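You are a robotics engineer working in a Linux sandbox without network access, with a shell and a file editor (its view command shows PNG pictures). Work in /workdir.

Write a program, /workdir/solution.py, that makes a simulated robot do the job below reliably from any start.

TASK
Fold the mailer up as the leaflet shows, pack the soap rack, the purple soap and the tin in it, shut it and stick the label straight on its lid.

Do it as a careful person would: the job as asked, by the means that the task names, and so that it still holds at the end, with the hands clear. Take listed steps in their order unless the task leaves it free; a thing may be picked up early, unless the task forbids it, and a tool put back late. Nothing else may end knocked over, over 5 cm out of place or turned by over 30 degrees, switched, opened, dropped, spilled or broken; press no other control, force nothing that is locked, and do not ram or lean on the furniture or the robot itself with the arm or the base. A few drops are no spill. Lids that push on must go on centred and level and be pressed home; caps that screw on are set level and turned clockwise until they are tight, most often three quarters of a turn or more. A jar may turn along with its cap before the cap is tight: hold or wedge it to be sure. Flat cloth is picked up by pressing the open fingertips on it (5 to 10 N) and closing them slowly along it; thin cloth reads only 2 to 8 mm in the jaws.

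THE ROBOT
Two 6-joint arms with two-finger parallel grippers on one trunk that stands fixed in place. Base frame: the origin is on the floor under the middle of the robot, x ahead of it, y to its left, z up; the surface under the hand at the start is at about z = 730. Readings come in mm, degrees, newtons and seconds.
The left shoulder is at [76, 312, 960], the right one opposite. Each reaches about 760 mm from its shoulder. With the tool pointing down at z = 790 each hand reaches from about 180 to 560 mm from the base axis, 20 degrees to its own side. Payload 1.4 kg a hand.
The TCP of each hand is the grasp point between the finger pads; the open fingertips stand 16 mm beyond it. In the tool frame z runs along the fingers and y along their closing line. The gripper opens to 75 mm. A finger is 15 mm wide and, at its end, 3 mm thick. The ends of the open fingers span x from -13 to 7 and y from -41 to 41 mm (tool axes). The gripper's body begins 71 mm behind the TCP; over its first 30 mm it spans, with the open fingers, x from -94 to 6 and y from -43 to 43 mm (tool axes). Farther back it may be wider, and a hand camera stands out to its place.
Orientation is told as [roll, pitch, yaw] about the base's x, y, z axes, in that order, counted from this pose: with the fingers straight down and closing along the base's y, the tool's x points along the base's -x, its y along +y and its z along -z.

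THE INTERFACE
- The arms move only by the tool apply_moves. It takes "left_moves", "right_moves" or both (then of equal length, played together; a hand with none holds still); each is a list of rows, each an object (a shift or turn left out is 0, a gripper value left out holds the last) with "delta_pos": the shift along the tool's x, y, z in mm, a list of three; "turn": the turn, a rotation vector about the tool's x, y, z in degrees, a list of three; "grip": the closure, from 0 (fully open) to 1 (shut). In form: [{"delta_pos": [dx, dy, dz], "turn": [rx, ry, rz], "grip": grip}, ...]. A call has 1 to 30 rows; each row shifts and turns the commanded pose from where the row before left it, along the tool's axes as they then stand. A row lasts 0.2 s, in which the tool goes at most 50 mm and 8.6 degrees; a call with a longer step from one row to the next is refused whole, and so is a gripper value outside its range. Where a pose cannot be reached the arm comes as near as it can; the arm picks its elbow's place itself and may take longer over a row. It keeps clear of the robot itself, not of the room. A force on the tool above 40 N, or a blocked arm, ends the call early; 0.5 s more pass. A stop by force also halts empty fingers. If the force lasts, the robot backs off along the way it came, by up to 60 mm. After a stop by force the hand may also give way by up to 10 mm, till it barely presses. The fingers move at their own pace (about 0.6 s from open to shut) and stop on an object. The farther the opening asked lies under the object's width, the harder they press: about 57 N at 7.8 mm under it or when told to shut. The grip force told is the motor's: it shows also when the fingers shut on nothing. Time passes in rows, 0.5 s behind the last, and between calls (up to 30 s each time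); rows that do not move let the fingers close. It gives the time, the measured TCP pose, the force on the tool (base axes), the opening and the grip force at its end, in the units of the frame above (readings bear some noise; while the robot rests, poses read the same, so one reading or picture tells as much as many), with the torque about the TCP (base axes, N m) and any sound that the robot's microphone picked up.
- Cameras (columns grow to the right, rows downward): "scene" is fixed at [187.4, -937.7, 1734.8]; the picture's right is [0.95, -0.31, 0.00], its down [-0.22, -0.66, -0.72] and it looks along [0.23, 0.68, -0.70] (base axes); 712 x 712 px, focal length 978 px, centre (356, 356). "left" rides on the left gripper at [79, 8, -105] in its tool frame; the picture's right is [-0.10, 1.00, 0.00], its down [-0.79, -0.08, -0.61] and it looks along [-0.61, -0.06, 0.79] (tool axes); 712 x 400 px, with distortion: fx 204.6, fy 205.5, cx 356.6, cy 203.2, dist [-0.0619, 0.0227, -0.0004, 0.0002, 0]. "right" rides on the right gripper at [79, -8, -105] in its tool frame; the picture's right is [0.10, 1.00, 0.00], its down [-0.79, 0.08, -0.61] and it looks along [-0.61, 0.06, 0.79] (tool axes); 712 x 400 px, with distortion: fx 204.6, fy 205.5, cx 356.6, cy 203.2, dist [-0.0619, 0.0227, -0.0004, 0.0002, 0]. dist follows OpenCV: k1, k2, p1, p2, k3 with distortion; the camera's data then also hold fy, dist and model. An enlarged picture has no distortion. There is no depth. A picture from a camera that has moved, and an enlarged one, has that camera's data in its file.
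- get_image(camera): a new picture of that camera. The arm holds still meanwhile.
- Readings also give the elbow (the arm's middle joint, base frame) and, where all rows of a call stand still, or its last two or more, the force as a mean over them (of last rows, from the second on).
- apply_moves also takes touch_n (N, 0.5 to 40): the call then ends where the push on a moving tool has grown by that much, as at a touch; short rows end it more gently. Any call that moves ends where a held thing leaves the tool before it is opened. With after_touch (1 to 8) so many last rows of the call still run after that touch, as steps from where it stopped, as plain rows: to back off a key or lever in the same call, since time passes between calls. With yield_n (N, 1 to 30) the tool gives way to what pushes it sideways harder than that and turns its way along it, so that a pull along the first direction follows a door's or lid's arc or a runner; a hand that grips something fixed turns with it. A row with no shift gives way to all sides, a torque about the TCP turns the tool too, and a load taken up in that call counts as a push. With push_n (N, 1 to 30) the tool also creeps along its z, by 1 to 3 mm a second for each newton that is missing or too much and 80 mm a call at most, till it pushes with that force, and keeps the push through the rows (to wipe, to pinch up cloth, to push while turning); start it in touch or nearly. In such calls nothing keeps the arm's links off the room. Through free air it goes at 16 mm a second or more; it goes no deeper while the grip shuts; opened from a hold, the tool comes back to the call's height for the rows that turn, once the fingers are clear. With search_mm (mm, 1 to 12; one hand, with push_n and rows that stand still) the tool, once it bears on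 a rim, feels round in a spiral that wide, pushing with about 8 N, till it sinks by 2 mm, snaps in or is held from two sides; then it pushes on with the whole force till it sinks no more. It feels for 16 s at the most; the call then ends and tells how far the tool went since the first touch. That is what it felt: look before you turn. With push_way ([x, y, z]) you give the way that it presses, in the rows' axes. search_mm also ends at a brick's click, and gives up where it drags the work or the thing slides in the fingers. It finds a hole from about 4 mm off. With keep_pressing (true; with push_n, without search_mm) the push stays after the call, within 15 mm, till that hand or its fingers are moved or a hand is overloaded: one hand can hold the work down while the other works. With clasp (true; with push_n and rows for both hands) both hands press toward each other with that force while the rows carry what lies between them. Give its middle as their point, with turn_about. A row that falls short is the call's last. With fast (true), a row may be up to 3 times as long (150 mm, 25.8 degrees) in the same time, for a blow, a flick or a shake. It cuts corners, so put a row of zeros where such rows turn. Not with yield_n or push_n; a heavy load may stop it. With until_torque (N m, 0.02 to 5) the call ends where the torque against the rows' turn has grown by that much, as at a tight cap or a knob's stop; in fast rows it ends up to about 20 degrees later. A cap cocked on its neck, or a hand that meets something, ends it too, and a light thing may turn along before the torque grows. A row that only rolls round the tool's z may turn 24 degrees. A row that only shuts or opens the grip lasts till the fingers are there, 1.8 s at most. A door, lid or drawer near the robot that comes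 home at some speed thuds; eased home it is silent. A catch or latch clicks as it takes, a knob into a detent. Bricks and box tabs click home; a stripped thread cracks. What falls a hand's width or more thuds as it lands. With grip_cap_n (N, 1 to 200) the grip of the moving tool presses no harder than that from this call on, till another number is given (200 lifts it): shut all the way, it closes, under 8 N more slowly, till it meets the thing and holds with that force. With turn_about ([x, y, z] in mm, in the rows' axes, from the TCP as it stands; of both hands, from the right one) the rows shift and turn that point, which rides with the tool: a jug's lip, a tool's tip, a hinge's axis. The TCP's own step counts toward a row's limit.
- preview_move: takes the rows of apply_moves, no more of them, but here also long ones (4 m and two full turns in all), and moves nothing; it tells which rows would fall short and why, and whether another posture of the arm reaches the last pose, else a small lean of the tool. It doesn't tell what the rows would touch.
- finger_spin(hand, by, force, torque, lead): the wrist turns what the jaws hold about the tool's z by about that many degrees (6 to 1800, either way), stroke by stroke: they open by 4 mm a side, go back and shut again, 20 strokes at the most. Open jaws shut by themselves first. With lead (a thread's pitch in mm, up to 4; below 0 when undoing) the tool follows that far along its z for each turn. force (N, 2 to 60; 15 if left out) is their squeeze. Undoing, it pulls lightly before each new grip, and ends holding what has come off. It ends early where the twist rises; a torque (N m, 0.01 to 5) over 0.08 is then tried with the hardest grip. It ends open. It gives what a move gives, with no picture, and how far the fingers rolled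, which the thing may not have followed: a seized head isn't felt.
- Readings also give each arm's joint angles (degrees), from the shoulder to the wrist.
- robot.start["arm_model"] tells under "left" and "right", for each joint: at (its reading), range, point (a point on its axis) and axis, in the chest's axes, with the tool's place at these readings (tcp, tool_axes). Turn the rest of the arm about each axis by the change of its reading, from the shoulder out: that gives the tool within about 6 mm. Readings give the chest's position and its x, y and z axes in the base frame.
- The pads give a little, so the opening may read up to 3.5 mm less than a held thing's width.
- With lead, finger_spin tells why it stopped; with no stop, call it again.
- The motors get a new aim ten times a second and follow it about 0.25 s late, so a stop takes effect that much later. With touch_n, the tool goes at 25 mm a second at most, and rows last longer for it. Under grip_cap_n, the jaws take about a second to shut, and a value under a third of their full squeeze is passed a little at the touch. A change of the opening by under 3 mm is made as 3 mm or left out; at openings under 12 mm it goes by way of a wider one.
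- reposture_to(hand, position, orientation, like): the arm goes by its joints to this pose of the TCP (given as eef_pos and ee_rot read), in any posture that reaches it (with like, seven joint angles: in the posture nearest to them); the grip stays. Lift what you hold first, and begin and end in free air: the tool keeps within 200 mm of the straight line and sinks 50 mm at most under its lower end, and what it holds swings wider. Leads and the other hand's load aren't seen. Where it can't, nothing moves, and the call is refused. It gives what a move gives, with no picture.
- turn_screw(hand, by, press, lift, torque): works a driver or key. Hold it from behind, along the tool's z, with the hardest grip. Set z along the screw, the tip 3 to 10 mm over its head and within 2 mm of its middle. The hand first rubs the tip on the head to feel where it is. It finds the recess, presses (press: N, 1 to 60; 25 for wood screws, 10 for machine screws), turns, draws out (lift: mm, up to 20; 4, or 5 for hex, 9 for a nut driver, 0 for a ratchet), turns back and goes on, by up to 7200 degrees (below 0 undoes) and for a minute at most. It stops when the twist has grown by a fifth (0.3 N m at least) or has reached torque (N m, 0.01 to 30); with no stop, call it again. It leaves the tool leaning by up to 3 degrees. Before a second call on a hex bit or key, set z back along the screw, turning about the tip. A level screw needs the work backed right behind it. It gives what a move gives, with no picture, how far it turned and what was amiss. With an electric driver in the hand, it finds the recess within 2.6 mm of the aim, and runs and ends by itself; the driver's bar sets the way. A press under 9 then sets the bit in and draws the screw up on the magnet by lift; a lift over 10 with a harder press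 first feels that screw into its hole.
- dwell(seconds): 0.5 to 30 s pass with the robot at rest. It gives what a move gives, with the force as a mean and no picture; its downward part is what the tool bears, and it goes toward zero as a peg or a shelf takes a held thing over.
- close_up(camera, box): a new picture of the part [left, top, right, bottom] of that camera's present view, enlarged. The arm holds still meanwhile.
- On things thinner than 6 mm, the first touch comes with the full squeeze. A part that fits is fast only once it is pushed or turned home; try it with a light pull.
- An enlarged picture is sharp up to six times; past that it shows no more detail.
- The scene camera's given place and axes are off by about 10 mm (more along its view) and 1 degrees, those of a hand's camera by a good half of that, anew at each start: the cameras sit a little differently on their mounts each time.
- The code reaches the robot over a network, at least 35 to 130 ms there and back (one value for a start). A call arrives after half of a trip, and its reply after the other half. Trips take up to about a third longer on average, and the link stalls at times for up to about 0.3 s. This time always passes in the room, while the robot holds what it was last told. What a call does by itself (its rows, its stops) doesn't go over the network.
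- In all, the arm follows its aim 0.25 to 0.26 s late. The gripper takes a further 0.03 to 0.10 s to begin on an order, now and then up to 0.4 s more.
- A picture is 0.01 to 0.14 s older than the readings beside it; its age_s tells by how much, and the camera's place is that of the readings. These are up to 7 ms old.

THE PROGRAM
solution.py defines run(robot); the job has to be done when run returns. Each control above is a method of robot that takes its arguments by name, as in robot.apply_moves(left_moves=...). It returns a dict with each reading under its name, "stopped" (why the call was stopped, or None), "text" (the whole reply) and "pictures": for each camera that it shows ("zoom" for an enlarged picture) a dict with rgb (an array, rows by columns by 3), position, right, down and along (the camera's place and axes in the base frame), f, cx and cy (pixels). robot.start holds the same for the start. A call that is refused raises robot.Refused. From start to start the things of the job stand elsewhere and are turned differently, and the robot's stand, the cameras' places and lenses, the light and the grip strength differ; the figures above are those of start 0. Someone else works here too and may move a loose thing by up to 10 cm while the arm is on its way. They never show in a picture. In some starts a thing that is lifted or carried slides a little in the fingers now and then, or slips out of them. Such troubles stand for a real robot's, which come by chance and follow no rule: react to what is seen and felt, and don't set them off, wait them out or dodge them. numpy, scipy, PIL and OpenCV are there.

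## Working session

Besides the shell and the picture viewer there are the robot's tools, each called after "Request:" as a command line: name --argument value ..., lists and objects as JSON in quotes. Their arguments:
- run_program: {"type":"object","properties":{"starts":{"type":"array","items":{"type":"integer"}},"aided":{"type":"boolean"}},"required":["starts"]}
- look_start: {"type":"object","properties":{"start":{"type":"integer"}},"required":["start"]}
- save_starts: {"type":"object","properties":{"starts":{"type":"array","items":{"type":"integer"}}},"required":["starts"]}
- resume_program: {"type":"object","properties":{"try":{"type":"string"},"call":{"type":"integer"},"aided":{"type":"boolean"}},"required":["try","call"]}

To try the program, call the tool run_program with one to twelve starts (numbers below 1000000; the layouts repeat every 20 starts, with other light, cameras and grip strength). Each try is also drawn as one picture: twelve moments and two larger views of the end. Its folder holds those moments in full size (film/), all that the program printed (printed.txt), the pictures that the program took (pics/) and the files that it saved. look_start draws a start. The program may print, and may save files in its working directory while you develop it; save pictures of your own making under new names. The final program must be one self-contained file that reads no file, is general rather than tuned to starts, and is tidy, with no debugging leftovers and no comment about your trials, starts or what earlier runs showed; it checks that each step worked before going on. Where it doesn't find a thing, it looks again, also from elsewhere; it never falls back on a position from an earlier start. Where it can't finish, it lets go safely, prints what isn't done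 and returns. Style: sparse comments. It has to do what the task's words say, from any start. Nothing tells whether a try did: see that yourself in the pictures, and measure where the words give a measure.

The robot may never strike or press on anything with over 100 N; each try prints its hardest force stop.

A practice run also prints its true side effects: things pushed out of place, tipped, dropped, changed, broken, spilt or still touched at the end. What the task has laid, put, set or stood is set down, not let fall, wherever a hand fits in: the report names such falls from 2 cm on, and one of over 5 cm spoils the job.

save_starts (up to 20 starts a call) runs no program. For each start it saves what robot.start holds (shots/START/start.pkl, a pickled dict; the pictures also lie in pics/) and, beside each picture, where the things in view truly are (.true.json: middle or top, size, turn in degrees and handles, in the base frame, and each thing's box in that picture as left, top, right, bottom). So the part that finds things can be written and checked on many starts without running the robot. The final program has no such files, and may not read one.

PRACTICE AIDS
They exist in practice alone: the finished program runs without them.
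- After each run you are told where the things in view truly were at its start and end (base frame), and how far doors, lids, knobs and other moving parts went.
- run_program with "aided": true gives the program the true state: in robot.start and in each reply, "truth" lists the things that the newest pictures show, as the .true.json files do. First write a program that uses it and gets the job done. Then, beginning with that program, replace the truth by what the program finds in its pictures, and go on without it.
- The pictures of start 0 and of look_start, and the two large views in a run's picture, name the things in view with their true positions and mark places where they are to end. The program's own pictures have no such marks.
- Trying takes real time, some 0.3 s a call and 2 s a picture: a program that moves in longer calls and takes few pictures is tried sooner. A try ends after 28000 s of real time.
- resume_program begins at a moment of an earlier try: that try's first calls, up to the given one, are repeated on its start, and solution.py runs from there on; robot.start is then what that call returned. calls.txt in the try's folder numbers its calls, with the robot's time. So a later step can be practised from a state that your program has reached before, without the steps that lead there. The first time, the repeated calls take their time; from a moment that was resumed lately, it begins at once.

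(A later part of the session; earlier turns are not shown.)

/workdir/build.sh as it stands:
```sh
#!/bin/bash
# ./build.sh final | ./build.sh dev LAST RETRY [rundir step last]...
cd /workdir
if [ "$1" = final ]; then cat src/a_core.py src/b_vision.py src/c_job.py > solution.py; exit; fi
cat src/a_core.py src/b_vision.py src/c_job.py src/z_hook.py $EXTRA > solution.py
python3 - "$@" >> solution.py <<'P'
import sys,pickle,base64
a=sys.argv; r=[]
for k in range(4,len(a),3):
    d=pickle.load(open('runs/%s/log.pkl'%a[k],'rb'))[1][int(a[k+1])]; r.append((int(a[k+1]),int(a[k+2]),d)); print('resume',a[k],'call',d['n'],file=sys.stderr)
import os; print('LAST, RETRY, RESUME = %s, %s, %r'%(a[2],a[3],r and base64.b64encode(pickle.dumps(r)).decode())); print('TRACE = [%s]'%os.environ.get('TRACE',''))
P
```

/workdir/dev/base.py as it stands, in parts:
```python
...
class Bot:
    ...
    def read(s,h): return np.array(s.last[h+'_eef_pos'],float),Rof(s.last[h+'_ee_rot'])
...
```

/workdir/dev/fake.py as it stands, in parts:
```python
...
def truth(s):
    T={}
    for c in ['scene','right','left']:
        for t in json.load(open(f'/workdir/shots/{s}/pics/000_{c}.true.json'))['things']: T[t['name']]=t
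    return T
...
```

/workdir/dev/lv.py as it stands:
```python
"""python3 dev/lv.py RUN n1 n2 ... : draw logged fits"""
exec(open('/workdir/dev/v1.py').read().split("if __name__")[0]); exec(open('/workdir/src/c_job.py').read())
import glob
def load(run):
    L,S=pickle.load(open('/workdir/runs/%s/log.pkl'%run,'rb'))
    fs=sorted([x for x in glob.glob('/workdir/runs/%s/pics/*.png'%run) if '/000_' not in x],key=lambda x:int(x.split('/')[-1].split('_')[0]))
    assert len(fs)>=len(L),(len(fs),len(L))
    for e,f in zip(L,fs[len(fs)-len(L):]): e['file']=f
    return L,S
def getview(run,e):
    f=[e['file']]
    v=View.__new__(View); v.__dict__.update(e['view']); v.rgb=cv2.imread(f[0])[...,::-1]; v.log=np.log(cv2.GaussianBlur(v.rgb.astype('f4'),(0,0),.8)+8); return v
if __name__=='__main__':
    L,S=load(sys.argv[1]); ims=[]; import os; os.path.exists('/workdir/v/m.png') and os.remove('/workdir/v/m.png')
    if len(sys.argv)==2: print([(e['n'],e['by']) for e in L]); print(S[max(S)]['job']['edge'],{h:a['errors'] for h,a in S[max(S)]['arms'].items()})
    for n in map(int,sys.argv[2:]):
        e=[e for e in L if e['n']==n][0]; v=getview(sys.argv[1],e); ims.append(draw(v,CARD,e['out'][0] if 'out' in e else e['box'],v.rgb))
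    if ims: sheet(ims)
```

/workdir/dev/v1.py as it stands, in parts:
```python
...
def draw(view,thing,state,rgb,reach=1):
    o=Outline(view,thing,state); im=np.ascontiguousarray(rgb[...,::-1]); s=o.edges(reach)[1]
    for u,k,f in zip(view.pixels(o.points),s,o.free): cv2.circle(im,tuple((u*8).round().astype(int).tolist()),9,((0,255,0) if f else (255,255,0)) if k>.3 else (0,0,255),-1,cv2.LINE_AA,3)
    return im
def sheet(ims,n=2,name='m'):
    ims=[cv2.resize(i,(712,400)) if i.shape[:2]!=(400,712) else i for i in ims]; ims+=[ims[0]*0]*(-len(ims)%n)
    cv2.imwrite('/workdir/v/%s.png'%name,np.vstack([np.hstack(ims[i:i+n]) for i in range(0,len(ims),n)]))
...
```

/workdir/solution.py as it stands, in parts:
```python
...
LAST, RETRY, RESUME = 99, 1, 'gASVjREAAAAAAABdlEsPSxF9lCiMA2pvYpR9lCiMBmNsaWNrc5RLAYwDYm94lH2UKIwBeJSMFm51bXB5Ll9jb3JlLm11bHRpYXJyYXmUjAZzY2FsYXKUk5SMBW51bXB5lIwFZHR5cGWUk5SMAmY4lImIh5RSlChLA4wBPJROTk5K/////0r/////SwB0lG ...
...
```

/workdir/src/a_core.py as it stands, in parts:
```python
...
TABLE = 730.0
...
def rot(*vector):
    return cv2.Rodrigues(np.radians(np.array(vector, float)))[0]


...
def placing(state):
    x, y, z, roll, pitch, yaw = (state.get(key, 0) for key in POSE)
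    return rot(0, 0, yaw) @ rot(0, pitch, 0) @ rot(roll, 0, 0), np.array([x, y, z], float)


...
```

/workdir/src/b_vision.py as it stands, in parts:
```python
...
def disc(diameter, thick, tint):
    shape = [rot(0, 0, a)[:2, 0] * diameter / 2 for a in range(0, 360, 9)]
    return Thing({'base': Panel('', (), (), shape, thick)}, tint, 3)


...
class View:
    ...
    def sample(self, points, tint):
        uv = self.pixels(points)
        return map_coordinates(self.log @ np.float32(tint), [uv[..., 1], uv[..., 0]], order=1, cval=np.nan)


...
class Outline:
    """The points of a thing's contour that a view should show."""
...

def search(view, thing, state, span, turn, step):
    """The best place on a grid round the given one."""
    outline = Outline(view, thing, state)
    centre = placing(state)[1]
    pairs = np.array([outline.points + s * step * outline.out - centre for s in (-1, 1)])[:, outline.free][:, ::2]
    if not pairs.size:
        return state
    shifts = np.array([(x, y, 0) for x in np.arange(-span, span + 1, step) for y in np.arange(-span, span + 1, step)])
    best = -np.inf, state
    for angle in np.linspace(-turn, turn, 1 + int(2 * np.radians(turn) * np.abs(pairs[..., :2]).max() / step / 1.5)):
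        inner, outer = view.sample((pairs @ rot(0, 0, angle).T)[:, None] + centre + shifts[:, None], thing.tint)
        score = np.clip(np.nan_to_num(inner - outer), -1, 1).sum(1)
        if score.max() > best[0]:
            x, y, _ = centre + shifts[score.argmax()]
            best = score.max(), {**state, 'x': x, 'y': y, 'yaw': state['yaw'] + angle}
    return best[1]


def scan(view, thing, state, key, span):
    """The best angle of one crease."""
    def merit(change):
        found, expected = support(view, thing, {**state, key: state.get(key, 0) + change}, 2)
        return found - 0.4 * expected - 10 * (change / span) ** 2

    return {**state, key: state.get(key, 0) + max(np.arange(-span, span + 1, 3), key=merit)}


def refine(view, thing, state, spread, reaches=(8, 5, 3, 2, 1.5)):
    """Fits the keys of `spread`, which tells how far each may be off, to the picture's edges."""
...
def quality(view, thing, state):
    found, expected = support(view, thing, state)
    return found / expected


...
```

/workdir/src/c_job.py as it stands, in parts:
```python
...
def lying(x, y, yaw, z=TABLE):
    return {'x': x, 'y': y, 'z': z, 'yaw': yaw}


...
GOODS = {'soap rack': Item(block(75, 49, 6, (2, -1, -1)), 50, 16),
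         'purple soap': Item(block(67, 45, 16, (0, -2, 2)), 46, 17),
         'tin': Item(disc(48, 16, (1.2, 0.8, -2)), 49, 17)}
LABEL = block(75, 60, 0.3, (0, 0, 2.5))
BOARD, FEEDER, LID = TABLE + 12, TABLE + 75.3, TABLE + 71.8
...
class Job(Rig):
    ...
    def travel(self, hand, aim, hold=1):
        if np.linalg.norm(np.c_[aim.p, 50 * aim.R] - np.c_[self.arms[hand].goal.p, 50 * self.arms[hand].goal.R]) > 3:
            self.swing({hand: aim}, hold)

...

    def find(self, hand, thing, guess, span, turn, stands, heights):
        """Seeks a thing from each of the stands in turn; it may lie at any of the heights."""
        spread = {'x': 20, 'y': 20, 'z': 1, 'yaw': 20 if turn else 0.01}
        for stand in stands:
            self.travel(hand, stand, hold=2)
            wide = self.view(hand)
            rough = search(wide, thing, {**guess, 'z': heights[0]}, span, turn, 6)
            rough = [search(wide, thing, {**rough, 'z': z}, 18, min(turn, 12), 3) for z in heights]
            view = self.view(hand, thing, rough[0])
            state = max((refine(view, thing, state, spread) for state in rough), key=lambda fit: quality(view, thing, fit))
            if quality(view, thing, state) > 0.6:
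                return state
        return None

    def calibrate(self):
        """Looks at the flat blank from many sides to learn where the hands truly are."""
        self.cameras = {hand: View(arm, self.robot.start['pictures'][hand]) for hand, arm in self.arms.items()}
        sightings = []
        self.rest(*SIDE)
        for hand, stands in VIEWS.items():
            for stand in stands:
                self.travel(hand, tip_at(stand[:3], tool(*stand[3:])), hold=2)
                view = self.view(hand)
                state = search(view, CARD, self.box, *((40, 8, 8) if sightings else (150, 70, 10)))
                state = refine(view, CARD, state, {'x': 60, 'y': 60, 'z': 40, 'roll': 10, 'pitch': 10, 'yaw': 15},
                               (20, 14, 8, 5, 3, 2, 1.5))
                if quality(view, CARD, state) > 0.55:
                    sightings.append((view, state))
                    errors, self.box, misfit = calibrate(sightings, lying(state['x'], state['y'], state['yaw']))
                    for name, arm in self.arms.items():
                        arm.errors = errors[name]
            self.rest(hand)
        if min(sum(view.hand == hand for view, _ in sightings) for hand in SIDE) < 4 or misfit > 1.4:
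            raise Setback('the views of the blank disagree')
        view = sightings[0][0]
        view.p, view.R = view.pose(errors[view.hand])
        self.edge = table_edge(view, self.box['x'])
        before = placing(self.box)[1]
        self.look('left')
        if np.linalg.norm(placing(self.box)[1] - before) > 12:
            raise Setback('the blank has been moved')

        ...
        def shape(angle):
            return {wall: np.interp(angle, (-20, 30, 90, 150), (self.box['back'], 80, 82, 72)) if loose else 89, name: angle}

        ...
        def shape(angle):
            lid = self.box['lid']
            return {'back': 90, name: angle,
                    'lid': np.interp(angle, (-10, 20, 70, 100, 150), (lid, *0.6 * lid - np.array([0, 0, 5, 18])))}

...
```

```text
  [277] STOP stopped in row 3 (right hand): the held thing left the tool; the comma
  [280] heard: click
15 [283] 446s the right wall: 383,31,1 t2 RT82 RI98
  [291] q0.67 d+15,-6,-0.7 BW90/89
16 [291] 460s velling the right wall: 383,31,1 t0 L-22
  [297] q0.72 d+16,-6,-1.2
17 [297] 468s turning the mailer: 369,49,-20 t0 L-22
  [314] q0.80 d+15,-6,-0.6 L-37/? TF86/?
18 [314] 498s the tuck flap: 373,50,-20 t0
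  swept right wing 158 91.9
  [332] q0.81 d+15,-6,-0.4 L-37/? RW92/?
19 [332] 526s the right wing: 373,50,-20 t0
20 [340] 544s changing hands again: 374,49,-19 t1
  [347] q0.78 d+15,-5,-1.5
21 [347] 554s urning the mailer back: 368,16,11 t1
  swept left wing 158 91.6
  [365] q0.80 d+14,-4,-1.0 L-37/? LW93/?
22 [365] 582s the left wing: 368,16,10 t0
  [372] q0.80 d+13,-4,-1.4
23 [372] 592s tting the mailer ready: 378,41,-13 t2
24 [376] 600s letting the mailer go: 380,44,-14 t0 L-35 TF84
  found [564.2 241.  751.9  80.5] ([554.0, 249.0, 750.0], -8.0)
  [401] q0.89 d+13,-4,-0.9
25 [401] 636s packing the soap rack: 380,45,-14 t0 L-35 TF82
  found [399.1 259.  742.8 -92.4] ([385.0, 265.0, 750.0], -1.0)
  [425] q0.89 d+13,-3,-0.9 L-38/-35
26 [425] 669s acking the purple soap: 380,44,-14 t0 L-35 TF83
  found [482.5 250.  743.    0. ] ([470.0, 257.0, 750.0], -15.0)
  [451] q0.88 d+13,-3,-1.0 L-40/-36
27 [451] 699s packing the tin: 381,44,-14 t0 L-36 TF83
  [474] q0.69 d+13,-3,-0.6 L39/91 TF107/88
28 [474] 744s tucking the flap in: 363,48,-13 t0
  [487] q0.85 d+14,-2,-0.3
29 [487] 768s pressing the lid home: 363,48,-13 t0
  found [ 439.2 -407.8  805.5    6.7] ([433.0, -399.0, 806.0], 8.0)
30 [500] 788s taking the label: 363,48,-13 t0
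  in hand [  6. -16. 114.] y-0 t41 true [  6. -15. 115.] y1 t41
31 [505] 798s g the label to the lid: 363,48,-13 t0
32 [524] 828s laying the label on: 361,49,-13 t0
  [526] q0.84 d+13,-3,-0.9 L87/91
33 [551] 871s pressing the label on: 361,49,-13 t0
  [553] q0.84 d+15,-1,-0.5
34 [553] 874s checking the lid: 361,49,-13 t0
35 [554] 877s clearing the hands: 361,49,-13 t0

start 15: the program ran to its end; ended at 893 s after 578 calls; force stops 1, the hardest at 40 N; side effects: none; picture: runs/077_start15/film.png
truly, at the start (base frame, mm): mailer middle [451.0, -86.0, 731.0], turned -121.0 degrees; soap rack middle [550.0, 240.0, 750.0], turned -97.0 degrees; mailer inside top [455.0, -88.0, 733.0], turned -121.0 degrees; purple soap middle [380.0, 253.0, 750.0], turned -90.0 degrees; tin middle [465.0, 246.0, 750.0], turned -104.0 degrees; label middle [453.0, -390.0, 806.0], turned -90.0 degrees; order board middle [465.0, 246.0, 736.0], turned -94.0 degrees; mailer left front ear middle [436.0, 40.0, 731.0], turned to -0.0 degrees (shut 90.0, open 0.0); mailer left wall top middle [532.0, 47.0, 731.0], turned to -0.0 degrees (shut 90.0, open 0.0); mailer left inner wall middle [551.0, 79.0, 731.0], turned to -0.0 degrees (shut 90.0, open 0.0); mailer front wall middle [383.0, -45.0, 731.0], turned to -0.0 degrees (shut 90.0, open 0.0); mailer left outer wall middle [512.0, 15.0, 731.0], turned to -0.0 degrees (shut 90.0, open 0.0); label feeder middle [490.0, -390.0, 767.0], turned -90.0 degrees; mailer right inner wall middle [351.0, -251.0, 731.0], turned to -0.0 degrees (shut 90.0, open 0.0); mailer left back ear middle [570.0, -41.0, 731.0], turned to 0.0 degrees (shut 90.0, open 0.0); mailer right front ear middle [333.0, -131.0, 731.0],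 turned to -0.0 degrees (shut 90.0, open 0.0)
truly, at the end (base frame, mm): mailer middle [374.0, 37.0, 731.0], turned -106.0 degrees; soap rack middle [380.0, 39.0, 741.0], turned -16.0 degrees; purple soap middle [383.0, 35.0, 757.0], turned -17.0 degrees; tin middle [381.0, 36.0, 774.0], turned -119.0 degrees; label middle [370.0, 12.0, 801.0], turned -106.0 degrees; mailer left wall top middle [396.0, 113.0, 800.0], turned to 92.0 degrees (shut 90.0, open 0.0); order board middle [465.0, 246.0, 736.0], turned -94.0 degrees; mailer left front ear middle [371.0, 121.0, 765.0], turned to 89.4 degrees (shut 90.0, open 0.0); label feeder middle [491.0, -390.0, 767.0], turned -90.0 degrees; mailer left outer wall middle [397.0, 117.0, 766.0], turned to 89.6 degrees (shut 90.0, open 0.0); mailer left lid wing middle [396.0, 104.0, 774.0], turned to 91.4 degrees (shut 90.0, open 0.0); mailer left inner wall middle [395.0, 110.0, 767.0], turned to 87.4 degrees (shut 90.0, open 0.0); mailer lid middle [374.0, 36.0, 799.0], turned to 91.2 degrees (shut 90.0, open 0.0); mailer front wall middle [330.0, 50.0, 766.0], turned to 89.3 degrees (shut 90.0, open 0.0); mailer tuck flap middle [333.0, 49.0, 766.0], turned to 88.4 degrees (shut 90.0, open 0.0); mailer right wall top middle [351.0, -40.0, 800.0], turned to 94.6 degrees (shut 90.0, open 0.0)
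truly, parts that move: mailer left front ear turns from 90 (shut) to 0 (open) degrees: -0 at the start, -1.2 to 153.9 on the way, 89.4 at the end; mailer left wall top turns from 90 (shut) to 0 (open) degrees: -0 at the start, -0 to 100.1 on the way, 92 at the end; mailer left inner wall turns from 90 (shut) to 0 (open) degrees: -0 at the start, -0 to 110.3 on the way, 87.4 at the end; mailer front wall turns from 90 (shut) to 0 (open) degrees: -0 at the start, -5.4 to 141.3 on the way, 89.3 at the end; mailer left outer wall turns from 90 (shut) to 0 (open) degrees: -0 at the start, -1.6 to 90.4 on the way, 89.6 at the end; mailer right inner wall turns from 90 (shut) to 0 (open) degrees: -0 at the start, -0 to 110.5 on the way, 84.8 at the end; mailer left back ear turns from 90 (shut) to 0 (open) degrees: 0 at the start, -0.1 to 139.3 on the way, 89.4 at the end; mailer right front ear turns from 90 (shut) to 0 (open) degrees: -0 at the start, -12.7 to 154.8 on the way, 89.4 at the end
in row 3 (right hand): the held thing left the tool; the comma
  [278] heard: click
15 [281] 438s the right wall: 395,16,-2 t1 RI99 RT80
  [288] q0.77 d+4,+7,+1.6 BW89/89
16 [288] 451s velling the right wall: 395,16,-2 t0 RI85 L-18
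  [295] q0.76 d+4,+7,+1.2
17 [295] 459s turning the mailer: 383,38,-22 t0 RI85 L-18
  [310] q0.76 d+4,+8,+1.3 L-35/? TF83/?
18 [310] 486s the tuck flap: 386,38,-21 t0 RI85 RT95
  swept right wing 158 90.9
  [327] q0.79 d+4,+8,+1.3 L-34/? RW92/?
19 [327] 513s the right wing: 386,38,-21 t0 RI85 RT95
20 [336] 532s changing hands again: 385,39,-21 t0 RI85 RT95
  [343] q0.75 d+7,+7,+1.1
21 [343] 542s urning the mailer back: 376,3,8 t0 RI85 RT95
  swept left wing 156 91.5
  [362] q0.78 d+5,+7,+0.6 L-35/? LW92/?
22 [362] 571s the left wing: 377,3,8 t0 RI85 RT95
  [369] q0.80 d+5,+9,+1.0 RW96/91
23 [369] 580s tting the mailer ready: 386,30,-16 t0 RI85 RT95
24 [373] 589s letting the mailer go: 390,33,-16 t0 L-34 TF83
  found [545.  250.9 751.9  83. ] ([550.0, 240.0, 750.0], -7.0)
  [400] q0.90 d+5,+10,+0.8
25 [400] 626s packing the soap rack: 391,33,-16 t0 L-34 TF77
  found [379.1 261.  742.8 -89.6] ([380.0, 253.0, 750.0], 0.0)
  [422] q0.87 d+4,+9,+0.6 TF78/75
26 [422] 656s acking the purple soap: 392,33,-16 t0 L-34 TF75
  found [462.5 255.4 743.   -0. ] ([465.0, 246.0, 750.0], -14.0)
  [447] q0.89 d+4,+9,+0.5 TF77/73
27 [447] 685s packing the tin: 392,33,-16 t0 L-34 TF73
  [471] q0.84 d+4,+9,+0.4 L60/62 TF120/109
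28 [471] 731s tucking the flap in: 375,38,-16 t0 L62 TF109
  [484] q0.81 d+6,+11,+0.8 L88/91
29 [484] 754s pressing the lid home: 378,36,-16 t0
  found [ 462.2 -386.8  805.3    1. ] ([453.0, -390.0, 806.0], 0.0)
  [496] STOP stopped in row 2 (right hand): the force on the tool passed its limit 
  !! Setback stopped in row 2 (right hand): the force on the tool passed its limit at 40 N (the readings are from after the stop); the commanded pose is now the measured one
30 [496] 769s taking the label: 378,36,-16 t0
  found [ 461.8 -386.6  805.3    1.1] ([453.0, -390.0, 805.0], 0.0)
  [510] anchor right
30 [518] 801s taking the label: 378,36,-16 t0
  in hand [ 16. -12. 116.] y-2 t42 true [ 16. -14. 113.] y-2 t41
31 [524] 811s g the label to the lid: 378,36,-16 t0 RI85 RT95
32 [545] 843s laying the label on: 374,37,-16 t0
  [547] q0.84 d+4,+8,+0.7 L86/91
33 [575] 887s pressing the label on: 374,37,-16 t0 RI85 RT95
  [577] q0.84 d+5,+10,+0.9
34 [577] 890s checking the lid: 374,37,-16 t0
35 [578] 893s clearing the hands: 374,37,-16 t0

start 2: the program ran to its end; ended at 712 s after 445 calls; force stops 0; side effects: none; picture: runs/077_start2/film.png
truly, at the start (base frame, mm): mailer middle [404.0, -31.0, 731.0], turned -61.0 degrees; soap rack middle [529.0, 230.0, 750.0], turned -105.0 degrees; mailer inside top [408.0, -29.0, 733.0], turned -61.0 degrees; purple soap middle [363.0, 267.0, 750.0], turned -98.0 degrees; tin middle [446.0, 249.0, 750.0], turned -112.0 degrees; label middle [453.0, -390.0, 806.0], turned -90.0 degrees; mailer left inner wall middle [310.0, 137.0, 731.0], turned to 0.0 degrees (shut 90.0, open 0.0); mailer left wall top middle [328.0, 105.0, 731.0], turned to 0.0 degrees (shut 90.0, open 0.0); mailer left outer wall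 middle [347.0, 72.0, 731.0], turned to -0.0 degrees (shut 90.0, open 0.0); mailer left back ear middle [424.0, 94.0, 731.0], turned to 0.0 degrees (shut 90.0, open 0.0); order board middle [446.0, 249.0, 736.0], turned -102.0 degrees; mailer left lid wing middle [494.0, 130.0, 731.0], turned to 0.0 degrees (shut 90.0, open 0.0); mailer left front ear middle [287.0, 18.0, 731.0], turned to -0.0 degrees (shut 90.0, open 0.0); mailer back wall middle [474.0, 8.0, 731.0], turned to -0.0 degrees (shut 90.0, open 0.0); mailer front wall middle [335.0, -70.0, 731.0], turned to -0.0 degrees (shut 90.0, open 0.0); mailer lid middle [543.0, 46.0, 731.0], turned to -0.0 degrees (shut 90.0, open 0.0)
truly, at the end (base frame, mm): mailer middle [405.0, 44.0, 731.0], turned -104.0 degrees; soap rack middle [411.0, 45.0, 741.0], turned -14.0 degrees; mailer inside top [408.0, 43.0, 733.0], turned -104.0 degrees; purple soap middle [409.0, 46.0, 757.0], turned -15.0 degrees; tin middle [446.0, 249.0, 750.0], turned -112.0 degrees; label middle [453.0, -390.0, 806.0], turned -90.0 degrees; label feeder middle [490.0, -390.0, 767.0], turned -90.0 degrees; order board middle [446.0, 249.0, 736.0], turned -102.0 degrees; mailer left wall top middle [424.0, 122.0, 800.0], turned to 90.8 degrees (shut 90.0, open 0.0); mailer left lid wing middle [472.0, 102.0, 850.0], turned to 88.6 degrees (shut 90.0, open 0.0); mailer left outer wall middle [425.0, 125.0, 766.0], turned to 89.6 degrees (shut 90.0, open 0.0); mailer left inner wall middle [423.0, 118.0, 767.0], turned to 88.6 degrees (shut 90.0, open 0.0); mailer right lid wing middle [436.0, -39.0, 850.0], turned to 88.1 degrees (shut 90.0, open 0.0); mailer left back ear middle [449.0, 115.0, 765.0], turned to 89.4 degrees (shut 90.0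, open 0.0); mailer right wall top middle [385.0, -34.0, 800.0], turned to 92.8 degrees (shut 90.0, open 0.0); mailer front wall middle [360.0, 55.0, 766.0], turned to 89.9 degrees (shut 90.0, open 0.0)
truly, parts that move: mailer left inner wall turns from 90 (shut) to 0 (open) degrees: 0 at the start, 0 to 106.6 on the way, 88.6 at the end; mailer left wall top turns from 90 (shut) to 0 (open) degrees: 0 at the start, 0 to 98.8 on the way, 90.8 at the end; mailer left outer wall turns from 90 (shut) to 0 (open) degrees: -0 at the start, -1.6 to 90.4 on the way, 89.6 at the end; mailer left back ear turns from 90 (shut) to 0 (open) degrees: 0 at the start, -3 to 145.9 on the way, 89.4 at the end; mailer left lid wing turns from 90 (shut) to 0 (open) degrees: 0 at the start, -11.7 to 151.8 on the way, 88.6 at the end; mailer left front ear turns from 90 (shut) to 0 (open) degrees: -0 at the start, -1.2 to 141.8 on the way, 89.4 at the end; mailer back wall turns from 90 (shut) to 0 (open) degrees: -0 at the start, -1.6 to 118.1 on the way, 89.5 at the end; mailer front wall turns from 90 (shut) to 0 (open) degrees: -0 at the start, -5 to 139.5 on the way, 89.9 at the end
ear: 403,-63,2 t0 LBE83 LFE81 BW60
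  [165] STOP stopped in row 2 (left hand): the held thing left the tool; the comman
  [174] heard: click
7 [177] 290s the left wall: 405,-62,1 t1 LI97 LT83
  [185] q0.76 d-5,-2,-0.6 BW63/61
8 [185] 304s evelling the left wall: 405,-63,1 t0 LI85 LT95 BW61
  [192] q0.76 d-5,-4,-0.6
9 [192] 313s e lid to the left hand: 387,-78,15 t0 LI85 LT95 BW61
  [203] q0.79 d-2,-5,-0.5 BW90/90 L-24/-26
10 [203] 337s locking the back wall: 388,-79,15 t0 L-26
11 [212] 355s changing hands: 388,-79,15 t0 L-26
  [218] q0.79 d-3,-5,-0.6
12 [218] 365s moving the mailer left: 396,33,0 t0 L-26
  swept right front ear 159 87.4
  [240] q0.76 d-4,-4,-0.9 RFE94/87
13 [240] 395s the right front ear: 399,34,2 t0 L-26
  swept right back ear 148 86.4
  [261] q0.77 d-4,-5,-0.1 RBE88/?
14 [261] 424s the right back ear: 399,35,1 t0 L-26
  [282] STOP stopped in row 3 (right hand): the held thing left the tool; the comma
  [285] heard: click
15 [288] 465s the right wall: 400,30,0 t1 RI99 RT80
  [296] q0.70 d-5,-5,-0.1 BW89/89
16 [296] 479s velling the right wall: 400,30,0 t0 L-26 RI86
  [303] q0.79 d-3,-3,-0.6
17 [303] 488s turning the mailer: 387,47,-20 t0 L-26 RI86
  [320] q0.74 d-4,-3,-0.7 L-35/? TF87/?
18 [320] 519s the tuck flap: 390,47,-19 t0 RI86
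  swept right wing 155 88.3
  [336] q0.81 d-5,-4,-0.4 L-35/? RW89/?
19 [336] 546s the right wing: 390,47,-19 t0 RI87
20 [345] 566s changing hands again: 388,49,-18 t1 RI87
  [352] q0.79 d-2,-4,-0.8
21 [352] 576s urning the mailer back: 387,15,10 t0 RI87
  swept left wing 158 88.7
  [370] q0.82 d-4,-3,-1.1 L-37/? LW90/?
22 [370] 606s the left wing: 388,14,10 t0 RI87
  [377] q0.81 d-3,-2,-0.6
23 [377] 615s tting the mailer ready: 397,45,-14 t1 RI87
24 [381] 624s letting the mailer go: 398,47,-14 t0 L-36 TF84
  found [524.  225.1 751.9  73.4] ([529.0, 230.0, 750.0], -15.0)
  [407] q0.77 d-4,-3,-0.1 TF90/79 RW92/88
25 [407] 661s packing the soap rack: 404,45,-15 t0 L-35 TF79
  found [361.4 263.9 742.9  80.7] ([363.0, 267.0, 750.0], -8.0)
  [431] q0.87 d-4,-2,-0.6 TF88/76 RW92/88
26 [431] 696s acking the purple soap: 405,44,-14 t0 L-35 TF76
  found None ([446.0, 249.0, 750.0], -22.0)
  !! Unfinished the tin cannot be found
27 [437] 700s packing the tin: 405,44,-14 t0 L-35 TF76
Stopped because the tin cannot be found. Not done: packing the tin, tucking the flap in, pressing the lid home, taking the label, bringing the label to the lid, laying the label on, pressing the label on, checking the lid, clearing the hands
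```

```bash
cd /workdir
ls -l --time-style=full-iso runs/077_start*/printed.txt runs/077_start*/solution.py | awk '{print substr($7,1,8),$9}' | paste - -; for s in 7 12 9; do echo == $s; grep -E "^(7|15)\." runs/077_start$s/trace.txt | awk -F'[: ]' '$3>=1000 || 1' | grep side_wa | grep -vE "side_wa:10(2[0-9]|3[0-6]) " | cut -d' ' -f1,2,5- | sed 's/side_wa//; s/ L-*[0-9]* / /; s/[LR][FB]E[0-9]* //g; s/BW[0-9]* //' | head -0; done; grep -n "for squeeze, push" runs/077_start7/solution.py;  grep -E "^15\." runs/077_start7/trace.txt | cut -c1-140
```

```text
22:24:51 runs/077_start10/printed.txt	21:38:11 runs/077_start10/solution.py
22:15:59 runs/077_start12/printed.txt	21:38:10 runs/077_start12/solution.py
22:20:09 runs/077_start13/printed.txt	21:37:50 runs/077_start13/solution.py
22:22:03 runs/077_start15/printed.txt	21:37:49 runs/077_start15/solution.py
22:15:10 runs/077_start2/printed.txt	21:38:12 runs/077_start2/solution.py
22:20:07 runs/077_start3/printed.txt	21:37:50 runs/077_start3/solution.py
22:22:49 runs/077_start7/printed.txt	21:37:48 runs/077_start7/solution.py
22:17:43 runs/077_start9/printed.txt	21:38:12 runs/077_start9/solution.py
== 7
== 12
== 9
1041:        for squeeze, push in ((6, 16), (9, 22), (4, 20)):
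15.261 scoop:1018 397,29,1 t0 LT88 L-23 r@[-1 -262 127] e[-1 -2 -3] w0.0 f[-1 2 1]
15.262 scoop:1019 395,33,0 t14 LT88 l@[-46 46 59] e[-1 1 0] w2.6 f[1 0 4] r@[-3 -262 57] e[-3 -2 -3] w0.0 f[0 1 2]
15.263 scoop:1020 395,33,0 t14 LT88 r@[-1 -202 46] e[-1 -2 -2] w0.0 f[6 -3 -2]
15.264 scoop:1021 398,21,-1 t1 LT88 RI8 RO24 RT9 l@[-47 26 46] e[-1 -4 0] w2.6 f[0 1 10] r@[1 -192 54] e[1 -2 -4] w0.0 f[5 -3 -3]
15.265 side_wa:1029 398,21,-1 t1 LT88 RI9 RO28 RT10 r@[-2 -169 54] e[-2 -4 -4] w0.0 f[6 -3 -3]
15.266 side_wa:1029 398,21,-1 t0 LT88 RBE85 RO43 RT5 r@[2 -146 58] e[2 -1 3] w0.0 f[3 -2 -1]
15.267 side_wa:1029 398,21,-1 t0 LT88 RBE85 RO51 r@[-3 -128 52] e[-3 -2 -2] w0.0 f[4 -4 -2]
15.268 side_wa:1029 398,21,-1 t0 LT88 RBE87 RO71 r@[-2 -104 53] e[-2 2 -3] w0.0 f[6 -2 -3]
15.269 side_wa:1029 398,21,-1 t0 LT88 RBE87 RO71 r@[0 -105 55] e[0 1 -1] w0.0 f[4 -1 -4]
15.270 side_wa:1030 399,22,0 t0 LT88 RO86 r@[1 -88 61] e[1 -2 3] w0.0 f[6 -5 -3]
15.271 side_wa:1031 400,23,1 t0 LT88 r@[1 -83 81] e[1 3 2] w5.9 f[4 -1 -3]
15.272 side_wa:1031 400,23,1 t0 LT88 r@[0 -86 102] e[0 1 1] w5.9 f[4 0 -2]
15.273 side_wa:1031 400,23,1 t0 LT88 RI11 RT13 r@[1 -78 98] e[-1 0 1] w40.0 f[6 -2 -1]
15.274 side_wa:1031 400,23,1 t0 LT88 RI13 RT41 r@[4 -64 85] e[-1 5 7] w49.2 f[6 -1 2]
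15.275 side_wa:1031 400,23,1 t0 LT88 RI13 RT68 r@[7 -62 69] e[2 2 4] w49.2 f[4 1 1]
15.276 side_wa:1031 400,23,1 t0 LT88 RI12 RO87 RT83 r@[7 -66 62] e[1 -1 -3] w49.2 f[0 1 5]
15.277 side_wa:1037 400,23,1 t0 LT88 RI25 RO87 r@[7 -65 53] e[3 1 2] w44.4 f[-4 -2 4]
15.278 side_wa:1037 400,23,1 t0 LT88 RI25 RO87 r@[7 -65 53] e[3 1 1] w44.0 f[-5 -4 4]
15.279 side_wa:1039 400,23,1 t0 LT88 RI50 RT98 r@[3 -63 22] e[3 1 0] w44.0 f[-4 -4 3]
15.280 side_wa:1040 400,23,0 t0 LT88 RI75 r@[4 -73 22] e[4 2 0] w23.7 f[5 6 -2]
15.281 side_wa:1042 400,23,0 t0 LT88 RI106 RT70 r@[4 -77 23] e[3 1 1] w12.6 f[0 0 1] STOP
15.282 side_wa:1042 398,22,-1 t0 LT88 RI106 RT70 l@[-47 34 46] e[-1 -1 -1] w2.6 f[2 -3 14] r@[0 -79 23] e[0 -1 1] w12.6 f[5 4 -3]
15.283 side_wa:1044 398,22,-1 t1 LT88 RI110 RT70 r@[-1 -80 23] e[-1 -1 1] w8.9 f[6 5 0]
15.284 side_wa:1045 398,22,-1 t0 LT88 RI110 RT70 r@[-7 -82 18] e[-7 -2 -3] w8.9 f[2 2 17]
15.285 side_wa:1046 398,22,-1 t0 LT88 RI110 RT70 r@[1 -80 23] e[1 0 1] w8.9 f[-3 -2 -3]
15.286 side_wa:1047 398,22,-1 t0 LT88 RI109 RT70 r@[4 -77 25] e[4 2 2] w19.6 f[3 3 -2]
15.287 side_wa:1042 398,22,-1 t0 LT88 RI109 RT69 r@[3 -77 24] e[3 1 1] w12.9 f[-3 -4 2]
15.288 side_wa:1044 398,22,-1 t0 LT88 RI106 RT74 r@[3 -79 23] e[2 0 1] w8.9 f[3 3 4]
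15.289 side_wa:1045 398,23,-1 t0 LT88 RI105 RT75 r@[-4 -82 18] e[-4 -2 -4] w8.9 f[2 2 23]
15.290 side_wa:1046 398,23,-1 t0 LT88 RI105 RT75 r@[4 -79 24] e[4 0 2] w8.9 f[-1 -2 -4]
15.291 side_wa:1047 398,23,-1 t0 LT88 RI104 RT76 r@[5 -80 24] e[4 0 2] w20.0 f[2 2 -3]
15.292 side_wa:1042 398,23,-1 t0 LT88 RI104 RT76 r@[2 -79 23] e[2 0 1] w12.9 f[-5 -4 1]
15.293 side_wa:1044 398,23,-1 t0 LT88 RI104 RT76 r@[2 -80 23] e[2 0 1] w9.2 f[2 3 4]
15.294 side_wa:1045 397,22,-1 t0 LT88 RI97 RT84 r@[-10 -80 4] e[-9 -1 -18] w9.2 f[2 2 14] CLICK
15.295 side_wa:1046 397,22,-1 t1 LT88 RI97 RT84 r@[-4 -80 11] e[-3 0 -11] w9.6 f[0 1 -10]
15.296 side_wa:1047 397,22,-1 t2 LT88 RI96 RT83 r@[6 -77 27] e[6 3 5] w20.4 f[0 -1 -2]
15.297 side_wa:1050 397,22,-1 t2 LT88 RI96 RT83 r@[3 -80 99] e[3 0 4] w20.4 f[-1 -1 -3]
```

```bash
cd /workdir && for s in 7 12 3 9 10 13 15 2; do grep -E "side_wa:1045" runs/077_start$s/trace.txt | sed -E "s/^/$s /; s/side_wa:1045 [^ ]+ //; s/ L-[0-9]+//; s/[LR][FB]E[0-9]+ //g; s/BW[0-9]+ //"; done; grep -E "^7\." runs/077_start12/trace.txt | sed -n '28,75p' | cut -c1-130 | sed -E 's/side_wa//; s/ L-[0-9]+//; s/ f\[.*\]//' | grep -v ":104[2467]"
```

```text
7 7.169 t0 LI108 LT72 l@[-5 79 17] e[-4 -1 -4] w8.9 f[2 -1 17]
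7 7.174 t0 LI97 LT84 l@[-9 81 1] e[-8 1 -21] w9.6 f[2 -3 16] CLICK
7 15.284 t0 LT88 RI110 RT70 r@[-7 -82 18] e[-7 -2 -3] w8.9 f[2 2 17]
7 15.289 t0 LT88 RI105 RT75 r@[-4 -82 18] e[-4 -2 -4] w8.9 f[2 2 23]
7 15.294 t0 LT88 RI97 RT84 r@[-10 -80 4] e[-9 -1 -18] w9.2 f[2 2 14] CLICK
12 7.165 t0 FW88 LI109 LT71 l@[-3 81 19] e[-3 1 -3] w8.6 f[4 -3 20]
12 7.170 t0 FW88 LI108 LT73 l@[-3 82 19] e[-3 2 -3] w8.9 f[0 -3 26]
12 7.175 t0 FW88 LI103 LT78 l@[-4 81 19] e[-4 2 -3] w8.6 f[1 -1 23]
12 7.201 t0 FW88 LI101 LT79 l@[-3 79 20] e[-3 -1 -2] w8.9 f[-1 -2 18]
12 7.206 t0 FW88 LI100 LT80 l@[-5 80 18] e[-5 1 -3] w8.9 f[-3 -1 25]
12 15.311 t0 LT88 RI100 RT81 r@[-3 -81 18] e[-3 -2 -4] w9.2 f[2 2 16] CLICK
3 7.167 t0 FW86 LI98 LT82 l@[-8 80 8] e[-7 1 -14] w9.5 f[2 -4 12] CLICK
3 15.278 t0 RI100 RT80 r@[-8 -80 14] e[-8 0 -8] w9.4 f[1 4 14] CLICK
9 7.169 t0 FW87 LI96 LT84 l@[-8 82 4] e[-7 2 -18] w10.0 f[3 -3 11] CLICK
9 15.281 t0 RI104 RT76 r@[-6 -79 19] e[-5 0 -3] w8.9 f[-2 0 18]
9 15.286 t0 RI96 RT85 r@[-10 -79 3] e[-9 0 -19] w9.6 f[2 2 14] CLICK
10 7.166 t0 FW87 LI100 LT81 l@[-5 80 13] e[-5 1 -9] w9.8 f[1 -5 13] CLICK
10 15.277 t0 LT88 RI109 RT71 r@[-6 -83 17] e[-6 -3 -5] w8.9 f[1 1 17]
10 15.282 t0 LT88 RI97 RT83 r@[-11 -81 3] e[-10 -1 -19] w9.1 f[3 3 15] CLICK
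13 7.172 t0 LI97 LT84 l@[-6 83 5] e[-6 3 -17] w9.5 f[2 -2 10] CLICK
13 15.280 t0 LT88 RI98 RT82 r@[-11 -81 5] e[-10 -2 -16] w9.2 f[2 4 8] CLICK
15 7.169 t0 LI95 LT85 l@[-8 81 4] e[-7 2 -18] w9.4 f[3 -2 13] CLICK
15 15.278 t0 LT88 RI100 RT80 r@[-6 -80 11] e[-6 -1 -11] w9.6 f[2 4 11] CLICK
2 7.169 t0 FW87 LI107 LT74 l@[-11 83 3] e[-10 3 -19] w9.0 f[4 -4 13]
2 7.174 t0 FW88 LI98 LT83 l@[-11 81 2] e[-10 1 -20] w9.4 f[3 -2 14] CLICK
2 15.285 t0 LT88 RI100 RT80 r@[-5 -81 14] e[-5 -1 -8] w9.4 f[3 5 11] CLICK
7.170 :1045 398,-67,1 t0 BW60 FW88 LI108 LT73 l@[-3 82 19] e[-3 2 -3] w8.9
7.175 :1045 398,-67,1 t0 BW60 FW88 LI103 LT78 l@[-4 81 19] e[-4 2 -3] w8.6
7.178 :1050 398,-67,1 t0 FW88 LI101 LT78 l@[3 79 99] e[3 -1 4] w19.7
7.179 look:774 398,-67,1 t0 BW60 FW88 LI101 LT78 l@[-28 91 229] e[2 1 4] w0.0
7.181 withdra:1355 398,-67,1 t0 BW60 FW88 LI101 LT78 l@[-27 90 229] e[0 1 0] w15.9
7.182 withdra:1357 398,-67,1 t0 BW60 FW88 LI101 LT78 l@[-45 89 271] e[0 -1 1] w15.9
7.183 withdra:1359 398,-67,1 t0 BW60 FW88 LI101 LT78 l@[-45 89 271] e[0 0 1] w15.9
7.184 withdra:1360 398,-67,1 t0 BW60 FW88 LI101 LT78 l@[-106 399 222] e[-1 0 2] w0.0
7.185 look:774 398,-67,1 t0 BW60 FW88 LI101 LT78 l@[-31 87 226] e[-1 -3 1] w0.0
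7.187 :1033 398,-67,1 t0 BW60 FW88 LI101 LT78 l@[5 179 125] e[1 4 0] w69.9
7.188 :1034 398,-67,1 t0 BW60 FW88 LI101 LT78 l@[2 173 43] e[-2 3 0] w69.9
7.189 :1035 398,-67,1 t0 BW60 FW88 LI101 LT78 l@[7 145 49] e[3 -3 3] w69.9
7.190 :1035 398,-67,1 t0 FW88 LI101 LT78 l@[4 128 47] e[-1 1 0] w69.9
7.191 :1035 398,-67,1 t0 FW88 LI101 LT78 l@[4 108 56] e[0 -1 -1] w69.9
7.192 :1035 398,-67,1 t0 FW88 LI101 LT78 l@[3 90 70] e[-1 0 0] w69.9
7.193 :1035 398,-67,1 t0 BW60 FW88 LI101 LT78 l@[6 68 73] e[0 -1 -1] w59.9
7.194 :1035 398,-67,1 t0 BW60 FW88 LI101 LT78 l@[4 65 66] e[-1 0 1] w48.9
7.195 :1037 398,-67,1 t0 BW60 FW88 LI101 LT78 l@[4 62 55] e[0 -3 3] w44.0
7.196 :1037 398,-67,1 t0 BW60 FW88 LI101 LT78 l@[7 68 51] e[2 2 -1] w44.0
7.197 :1039 398,-67,1 t0 BW60 FW88 LI101 LT78 l@[0 66 21] e[0 1 -1] w44.0
7.198 :1040 398,-67,1 t0 BW60 FW88 LI101 LT78 l@[-2 74 19] e[-2 0 -3] w23.0
7.201 :1045 398,-67,1 t0 BW60 FW88 LI101 LT79 l@[-3 79 20] e[-3 -1 -2] w8.9
7.206 :1045 398,-66,1 t0 BW60 FW88 LI100 LT80 l@[-5 80 18] e[-5 1 -3] w8.9
7.209 :1050 398,-66,1 t0 FW88 LI99 LT80 l@[2 78 99] e[2 -2 4] w19.7
```

```bash
cd /workdir && cat > dev/q10.py <<'E'
import sys
exec(open('/workdir/dev/lv.py').read().split("if __name__=='__main__':\n    L,S")[0])
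ims=[]
for run in ('077_start12','077_start2','077_start7'):
    L,S=load(run); es=[e for e in L if e['step']=='packing the tin' and e['by'] in('find','view')]
    for e in es[:2]:
        v=getview(run,e); im=np.ascontiguousarray(v.rgb[...,::-1])
        if e['state']: im=draw(v,GOODS['tin'].top,e['state'],v.rgb); print(run,e['state'],v.T['tin']['centre'])
        ims.append(im)
sheet(ims)
E
python3 dev/q10.py
```

```text
077_start12 {'x': np.float64(471.0), 'y': np.float64(49.0), 'z': 743.0, 'yaw': np.float64(0.0)} [456.0, 251.0, 750.0]
077_start2 {'x': np.float64(393.0), 'y': np.float64(115.0), 'z': 743.0, 'yaw': np.float64(0.0)} [446.0, 249.0, 750.0]
077_start7 {'x': np.float64(456.0), 'y': np.float64(250.0), 'z': 743.0, 'yaw': np.float64(0.0)} [454.0, 250.0, 750.0]
```

View /workdir/v/m.png

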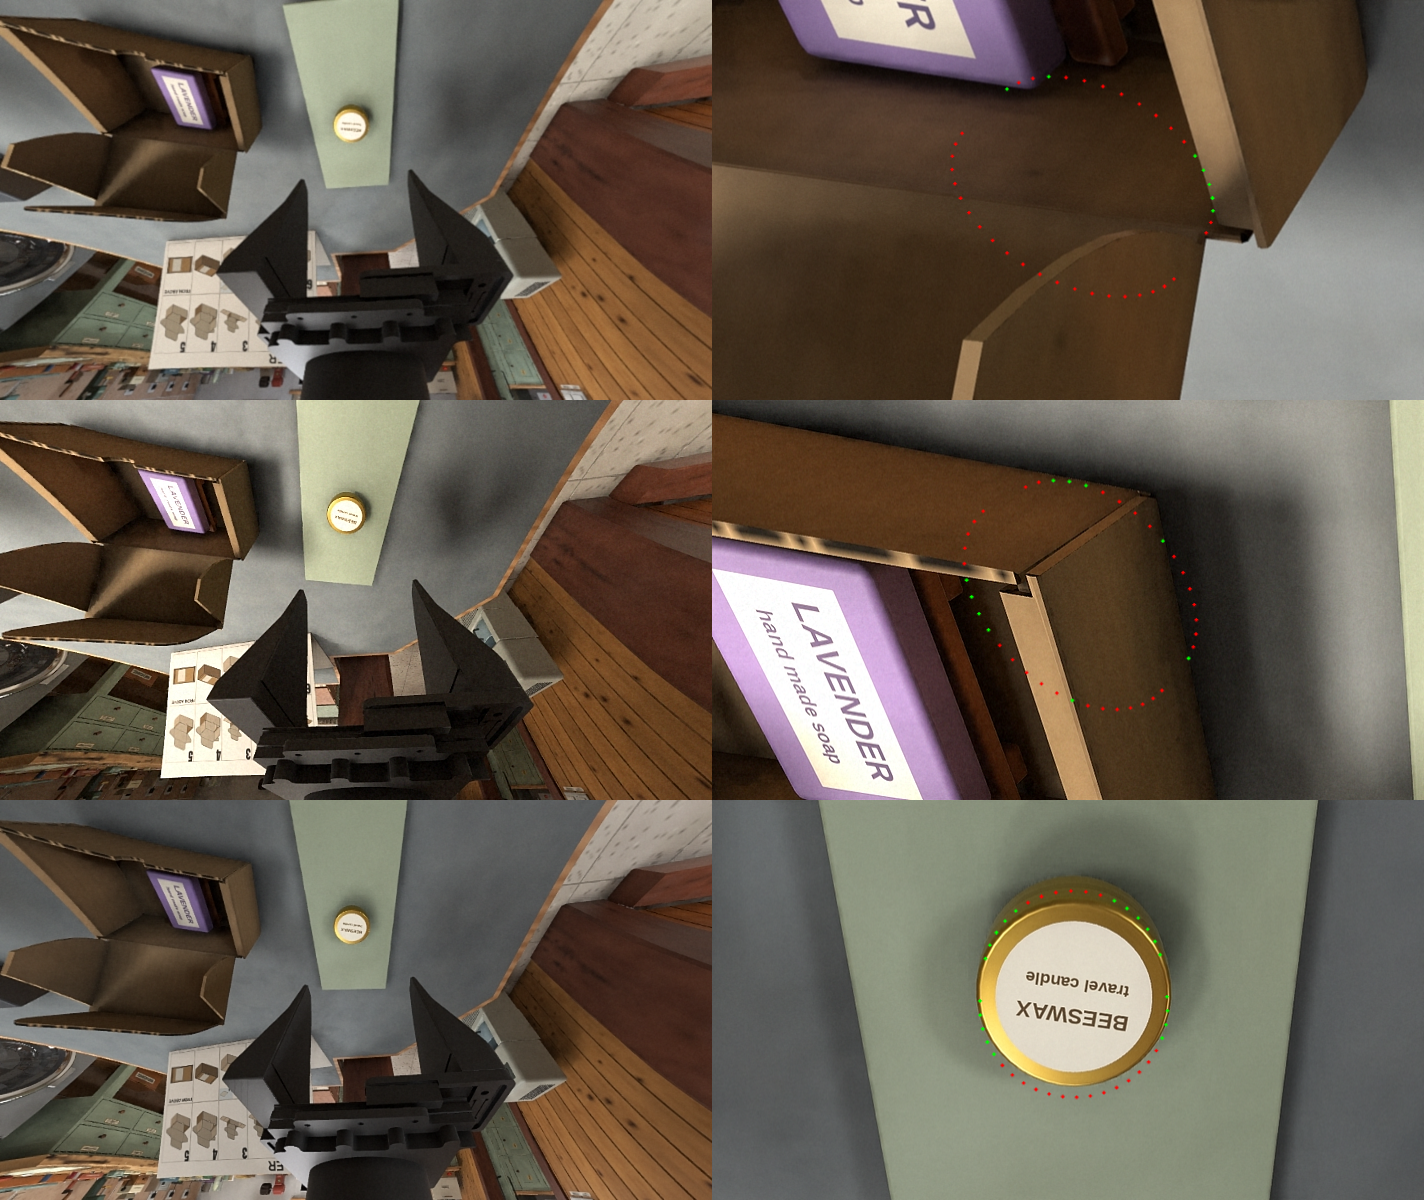

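```bash
cd /workdir && python3 - <<'E'
p='src/b_vision.py'; s=open(p).read()
def between(a,b,new):
    global s
    i=s.index(a); j=s.index(b,i); s=s[:i]+new+s[j:]
between('def search(','def scan(','''def candidates(view, thing, state, span, turn, step, count):
    """The best distinct places on a grid round the given one."""
    outline = Outline(view, thing, state)
    centre = placing(state)[1]
    pairs = np.array([outline.points + s * step * outline.out - centre for s in (-1, 1)])[:, outline.free][:, ::2]
    if not pairs.size:
        return [state]
    grid = np.arange(-span, span + 1, step)
    places = centre + [(x, y, 0) for x in grid for y in grid]
    angles = np.linspace(-turn, turn, 1 + int(2 * np.radians(turn) * np.abs(pairs[..., :2]).max() / step / 1.5))
    scores = np.zeros((len(angles), len(places)))
    for score, angle in zip(scores, angles):
        inner, outer = view.sample((pairs @ rot(0, 0, angle).T)[:, None] + places[:, None], thing.tint)
        score += np.clip(np.nan_to_num(inner - outer), -1, 1).sum(1)
    found = []
    for _ in range(count):
        i, j = np.unravel_index(scores.argmax(), scores.shape)
        found.append({**state, 'x': places[j, 0], 'y': places[j, 1], 'yaw': state['yaw'] + angles[i]})
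        scores[:, np.linalg.norm(places - places[j], axis=1) < 30] = -np.inf
    return found


def search(view, thing, state, span, turn, step):
    return candidates(view, thing, state, span, turn, step, 1)[0]


''')
open(p,'w').write(s)
p='src/c_job.py'; s=open(p).read()
between('    def find(self','    def calibrate(','''    def find(self, hand, thing, guess, span, turn, stands, heights):
        """Seeks a thing from each of the stands in turn; it may lie at any of the heights."""
        def best(view, states):
            spread = {'x': 20, 'y': 20, 'z': 1, 'yaw': 20 if turn else 0.01}
            fits = [refine(view, thing, search(view, thing, {**state, 'z': z}, 18, min(turn, 12), 3), spread)
                    for state in states for z in heights]
            return max(fits, key=partial(quality, view, thing))

        for stand in stands:
            self.travel(hand, stand, hold=2)
            view = self.view(hand)
            state = best(view, candidates(view, thing, {**guess, 'z': heights[0]}, span, turn, 6, 6))
            view = self.view(hand, thing, state)
            state = best(view, [state])
            if quality(view, thing, state) > 0.6:
                return state
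        return None

''')
s=s.replace("disc(48, 16, (1.2, 0.8, -2))","disc(48, 16, (3, -1, -1.2))")
open(p,'w').write(s)
E
cat > dev/q11.py <<'E'
import sys,time
exec(open('/workdir/dev/lv.py').read().split("if __name__=='__main__':\n    L,S")[0])
for run in sys.argv[1:]:
    L,S=load(run); out=[]
    for name in (*GOODS,'label'):
        es=[e for e in L if e['step'].endswith('the '+name) and e['step'][:4] in('pack','taki') and e['by'] in('find','view') and e['state'] is None]
        for e in es[:2]:
            v=getview(run,e); t0=time.process_time()
            if v.rgb.shape[:2]!=(400,712): continue
            thing,guess,span,turn,H=(LABEL,lying(450,-390,0),132,40,[FEEDER]) if name=='label' else (GOODS[name].top,lying(450,250,0),204,0 if name=='tin' else 90,(BOARD+GOODS[name].feet,TABLE+GOODS[name].feet))
            spread={'x':20,'y':20,'z':1,'yaw':20 if turn else .01}; R=[]
            for k,c in enumerate(candidates(v,thing,{**guess,'z':H[0]},span,turn,6,6)):
                f=[refine(v,thing,search(v,thing,{**c,'z':z},18,min(turn,12),3),spread) for z in H]; q=[quality(v,thing,x) for x in f]; b=f[np.argmax(q)]
                R.append((np.hypot(b['x']-v.T[name]['centre'][0],b['y']-v.T[name]['centre'][1])<28,k,q))
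            good=[r for r in R if r[0]]; bad=max([max(r[2]) for r in R if not r[0]],default=0)
            out.append('%s#%s %s|%.2f %.0fs'%(name[:3],good and good[0][1],good and '/'.join('%.2f'%q for q in good[0][2]),bad,time.process_time()-t0))
    print(run[-7:],*out,sep='  ')
E
python3 dev/q11.py 077_start12 077_start2 077_start7 077_start3 & python3 dev/q11.py 077_start9 077_start10 077_start13 077_start15 076_start0; wait
```

```text
start12  soa#0 1.00/0.99|0.51 1s  pur#0 1.00/0.81|0.62 1s  tin#0 1.00/1.00|0.47 0s  tin#0 1.00/0.95|0.63 0s
_start2  soa#0 0.97/0.96|0.73 1s  pur#0 1.00/0.76|0.65 1s  tin#1 1.00/1.00|0.49 0s  tin#0 1.00/0.88|0.56 0s
_start7  soa#0 0.94/0.92|0.51 1s  pur#0 1.00/0.80|0.70 1s  tin#0 1.00/0.98|0.49 0s  lab#0 1.00|0.44 0s
_start3  soa#0 1.00/0.96|0.51 1s  pur#0 1.00/0.82|0.63 1s  tin#0 1.00/0.98|0.49 0s  lab#0 1.00|0.59 0s
_start9  soa#0 0.97/0.93|0.51 1s  pur#0 1.00/0.99|0.43 1s  tin#0 1.00/1.00|0.51 0s
start10  soa#0 0.99/0.96|0.53 1s  pur#0 1.00/0.80|0.57 1s  tin#0 1.00/0.98|0.48 0s  lab#0 1.00|0.46 0s
start13  soa#0 1.00/0.99|0.52 1s  pur#0 1.00/1.00|0.39 1s  tin#0 0.99/0.97|0.54 0s  lab#0 1.00|0.57 0s
start15  soa#0 1.00/1.00|0.52 1s  pur#0 1.00/0.83|0.60 1s  tin#0 1.00/1.00|0.50 0s  lab#0 1.00|0.50 0s  lab#0 1.00|0.50 0s
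_start0  soa#0 1.00/0.95|0.51 1s  pur#0 1.00/0.95|0.82 1s  tin#0 1.00/0.93|0.47 0s  lab#0 1.00|0.60 0s  lab#[] []|0.43 0s
```

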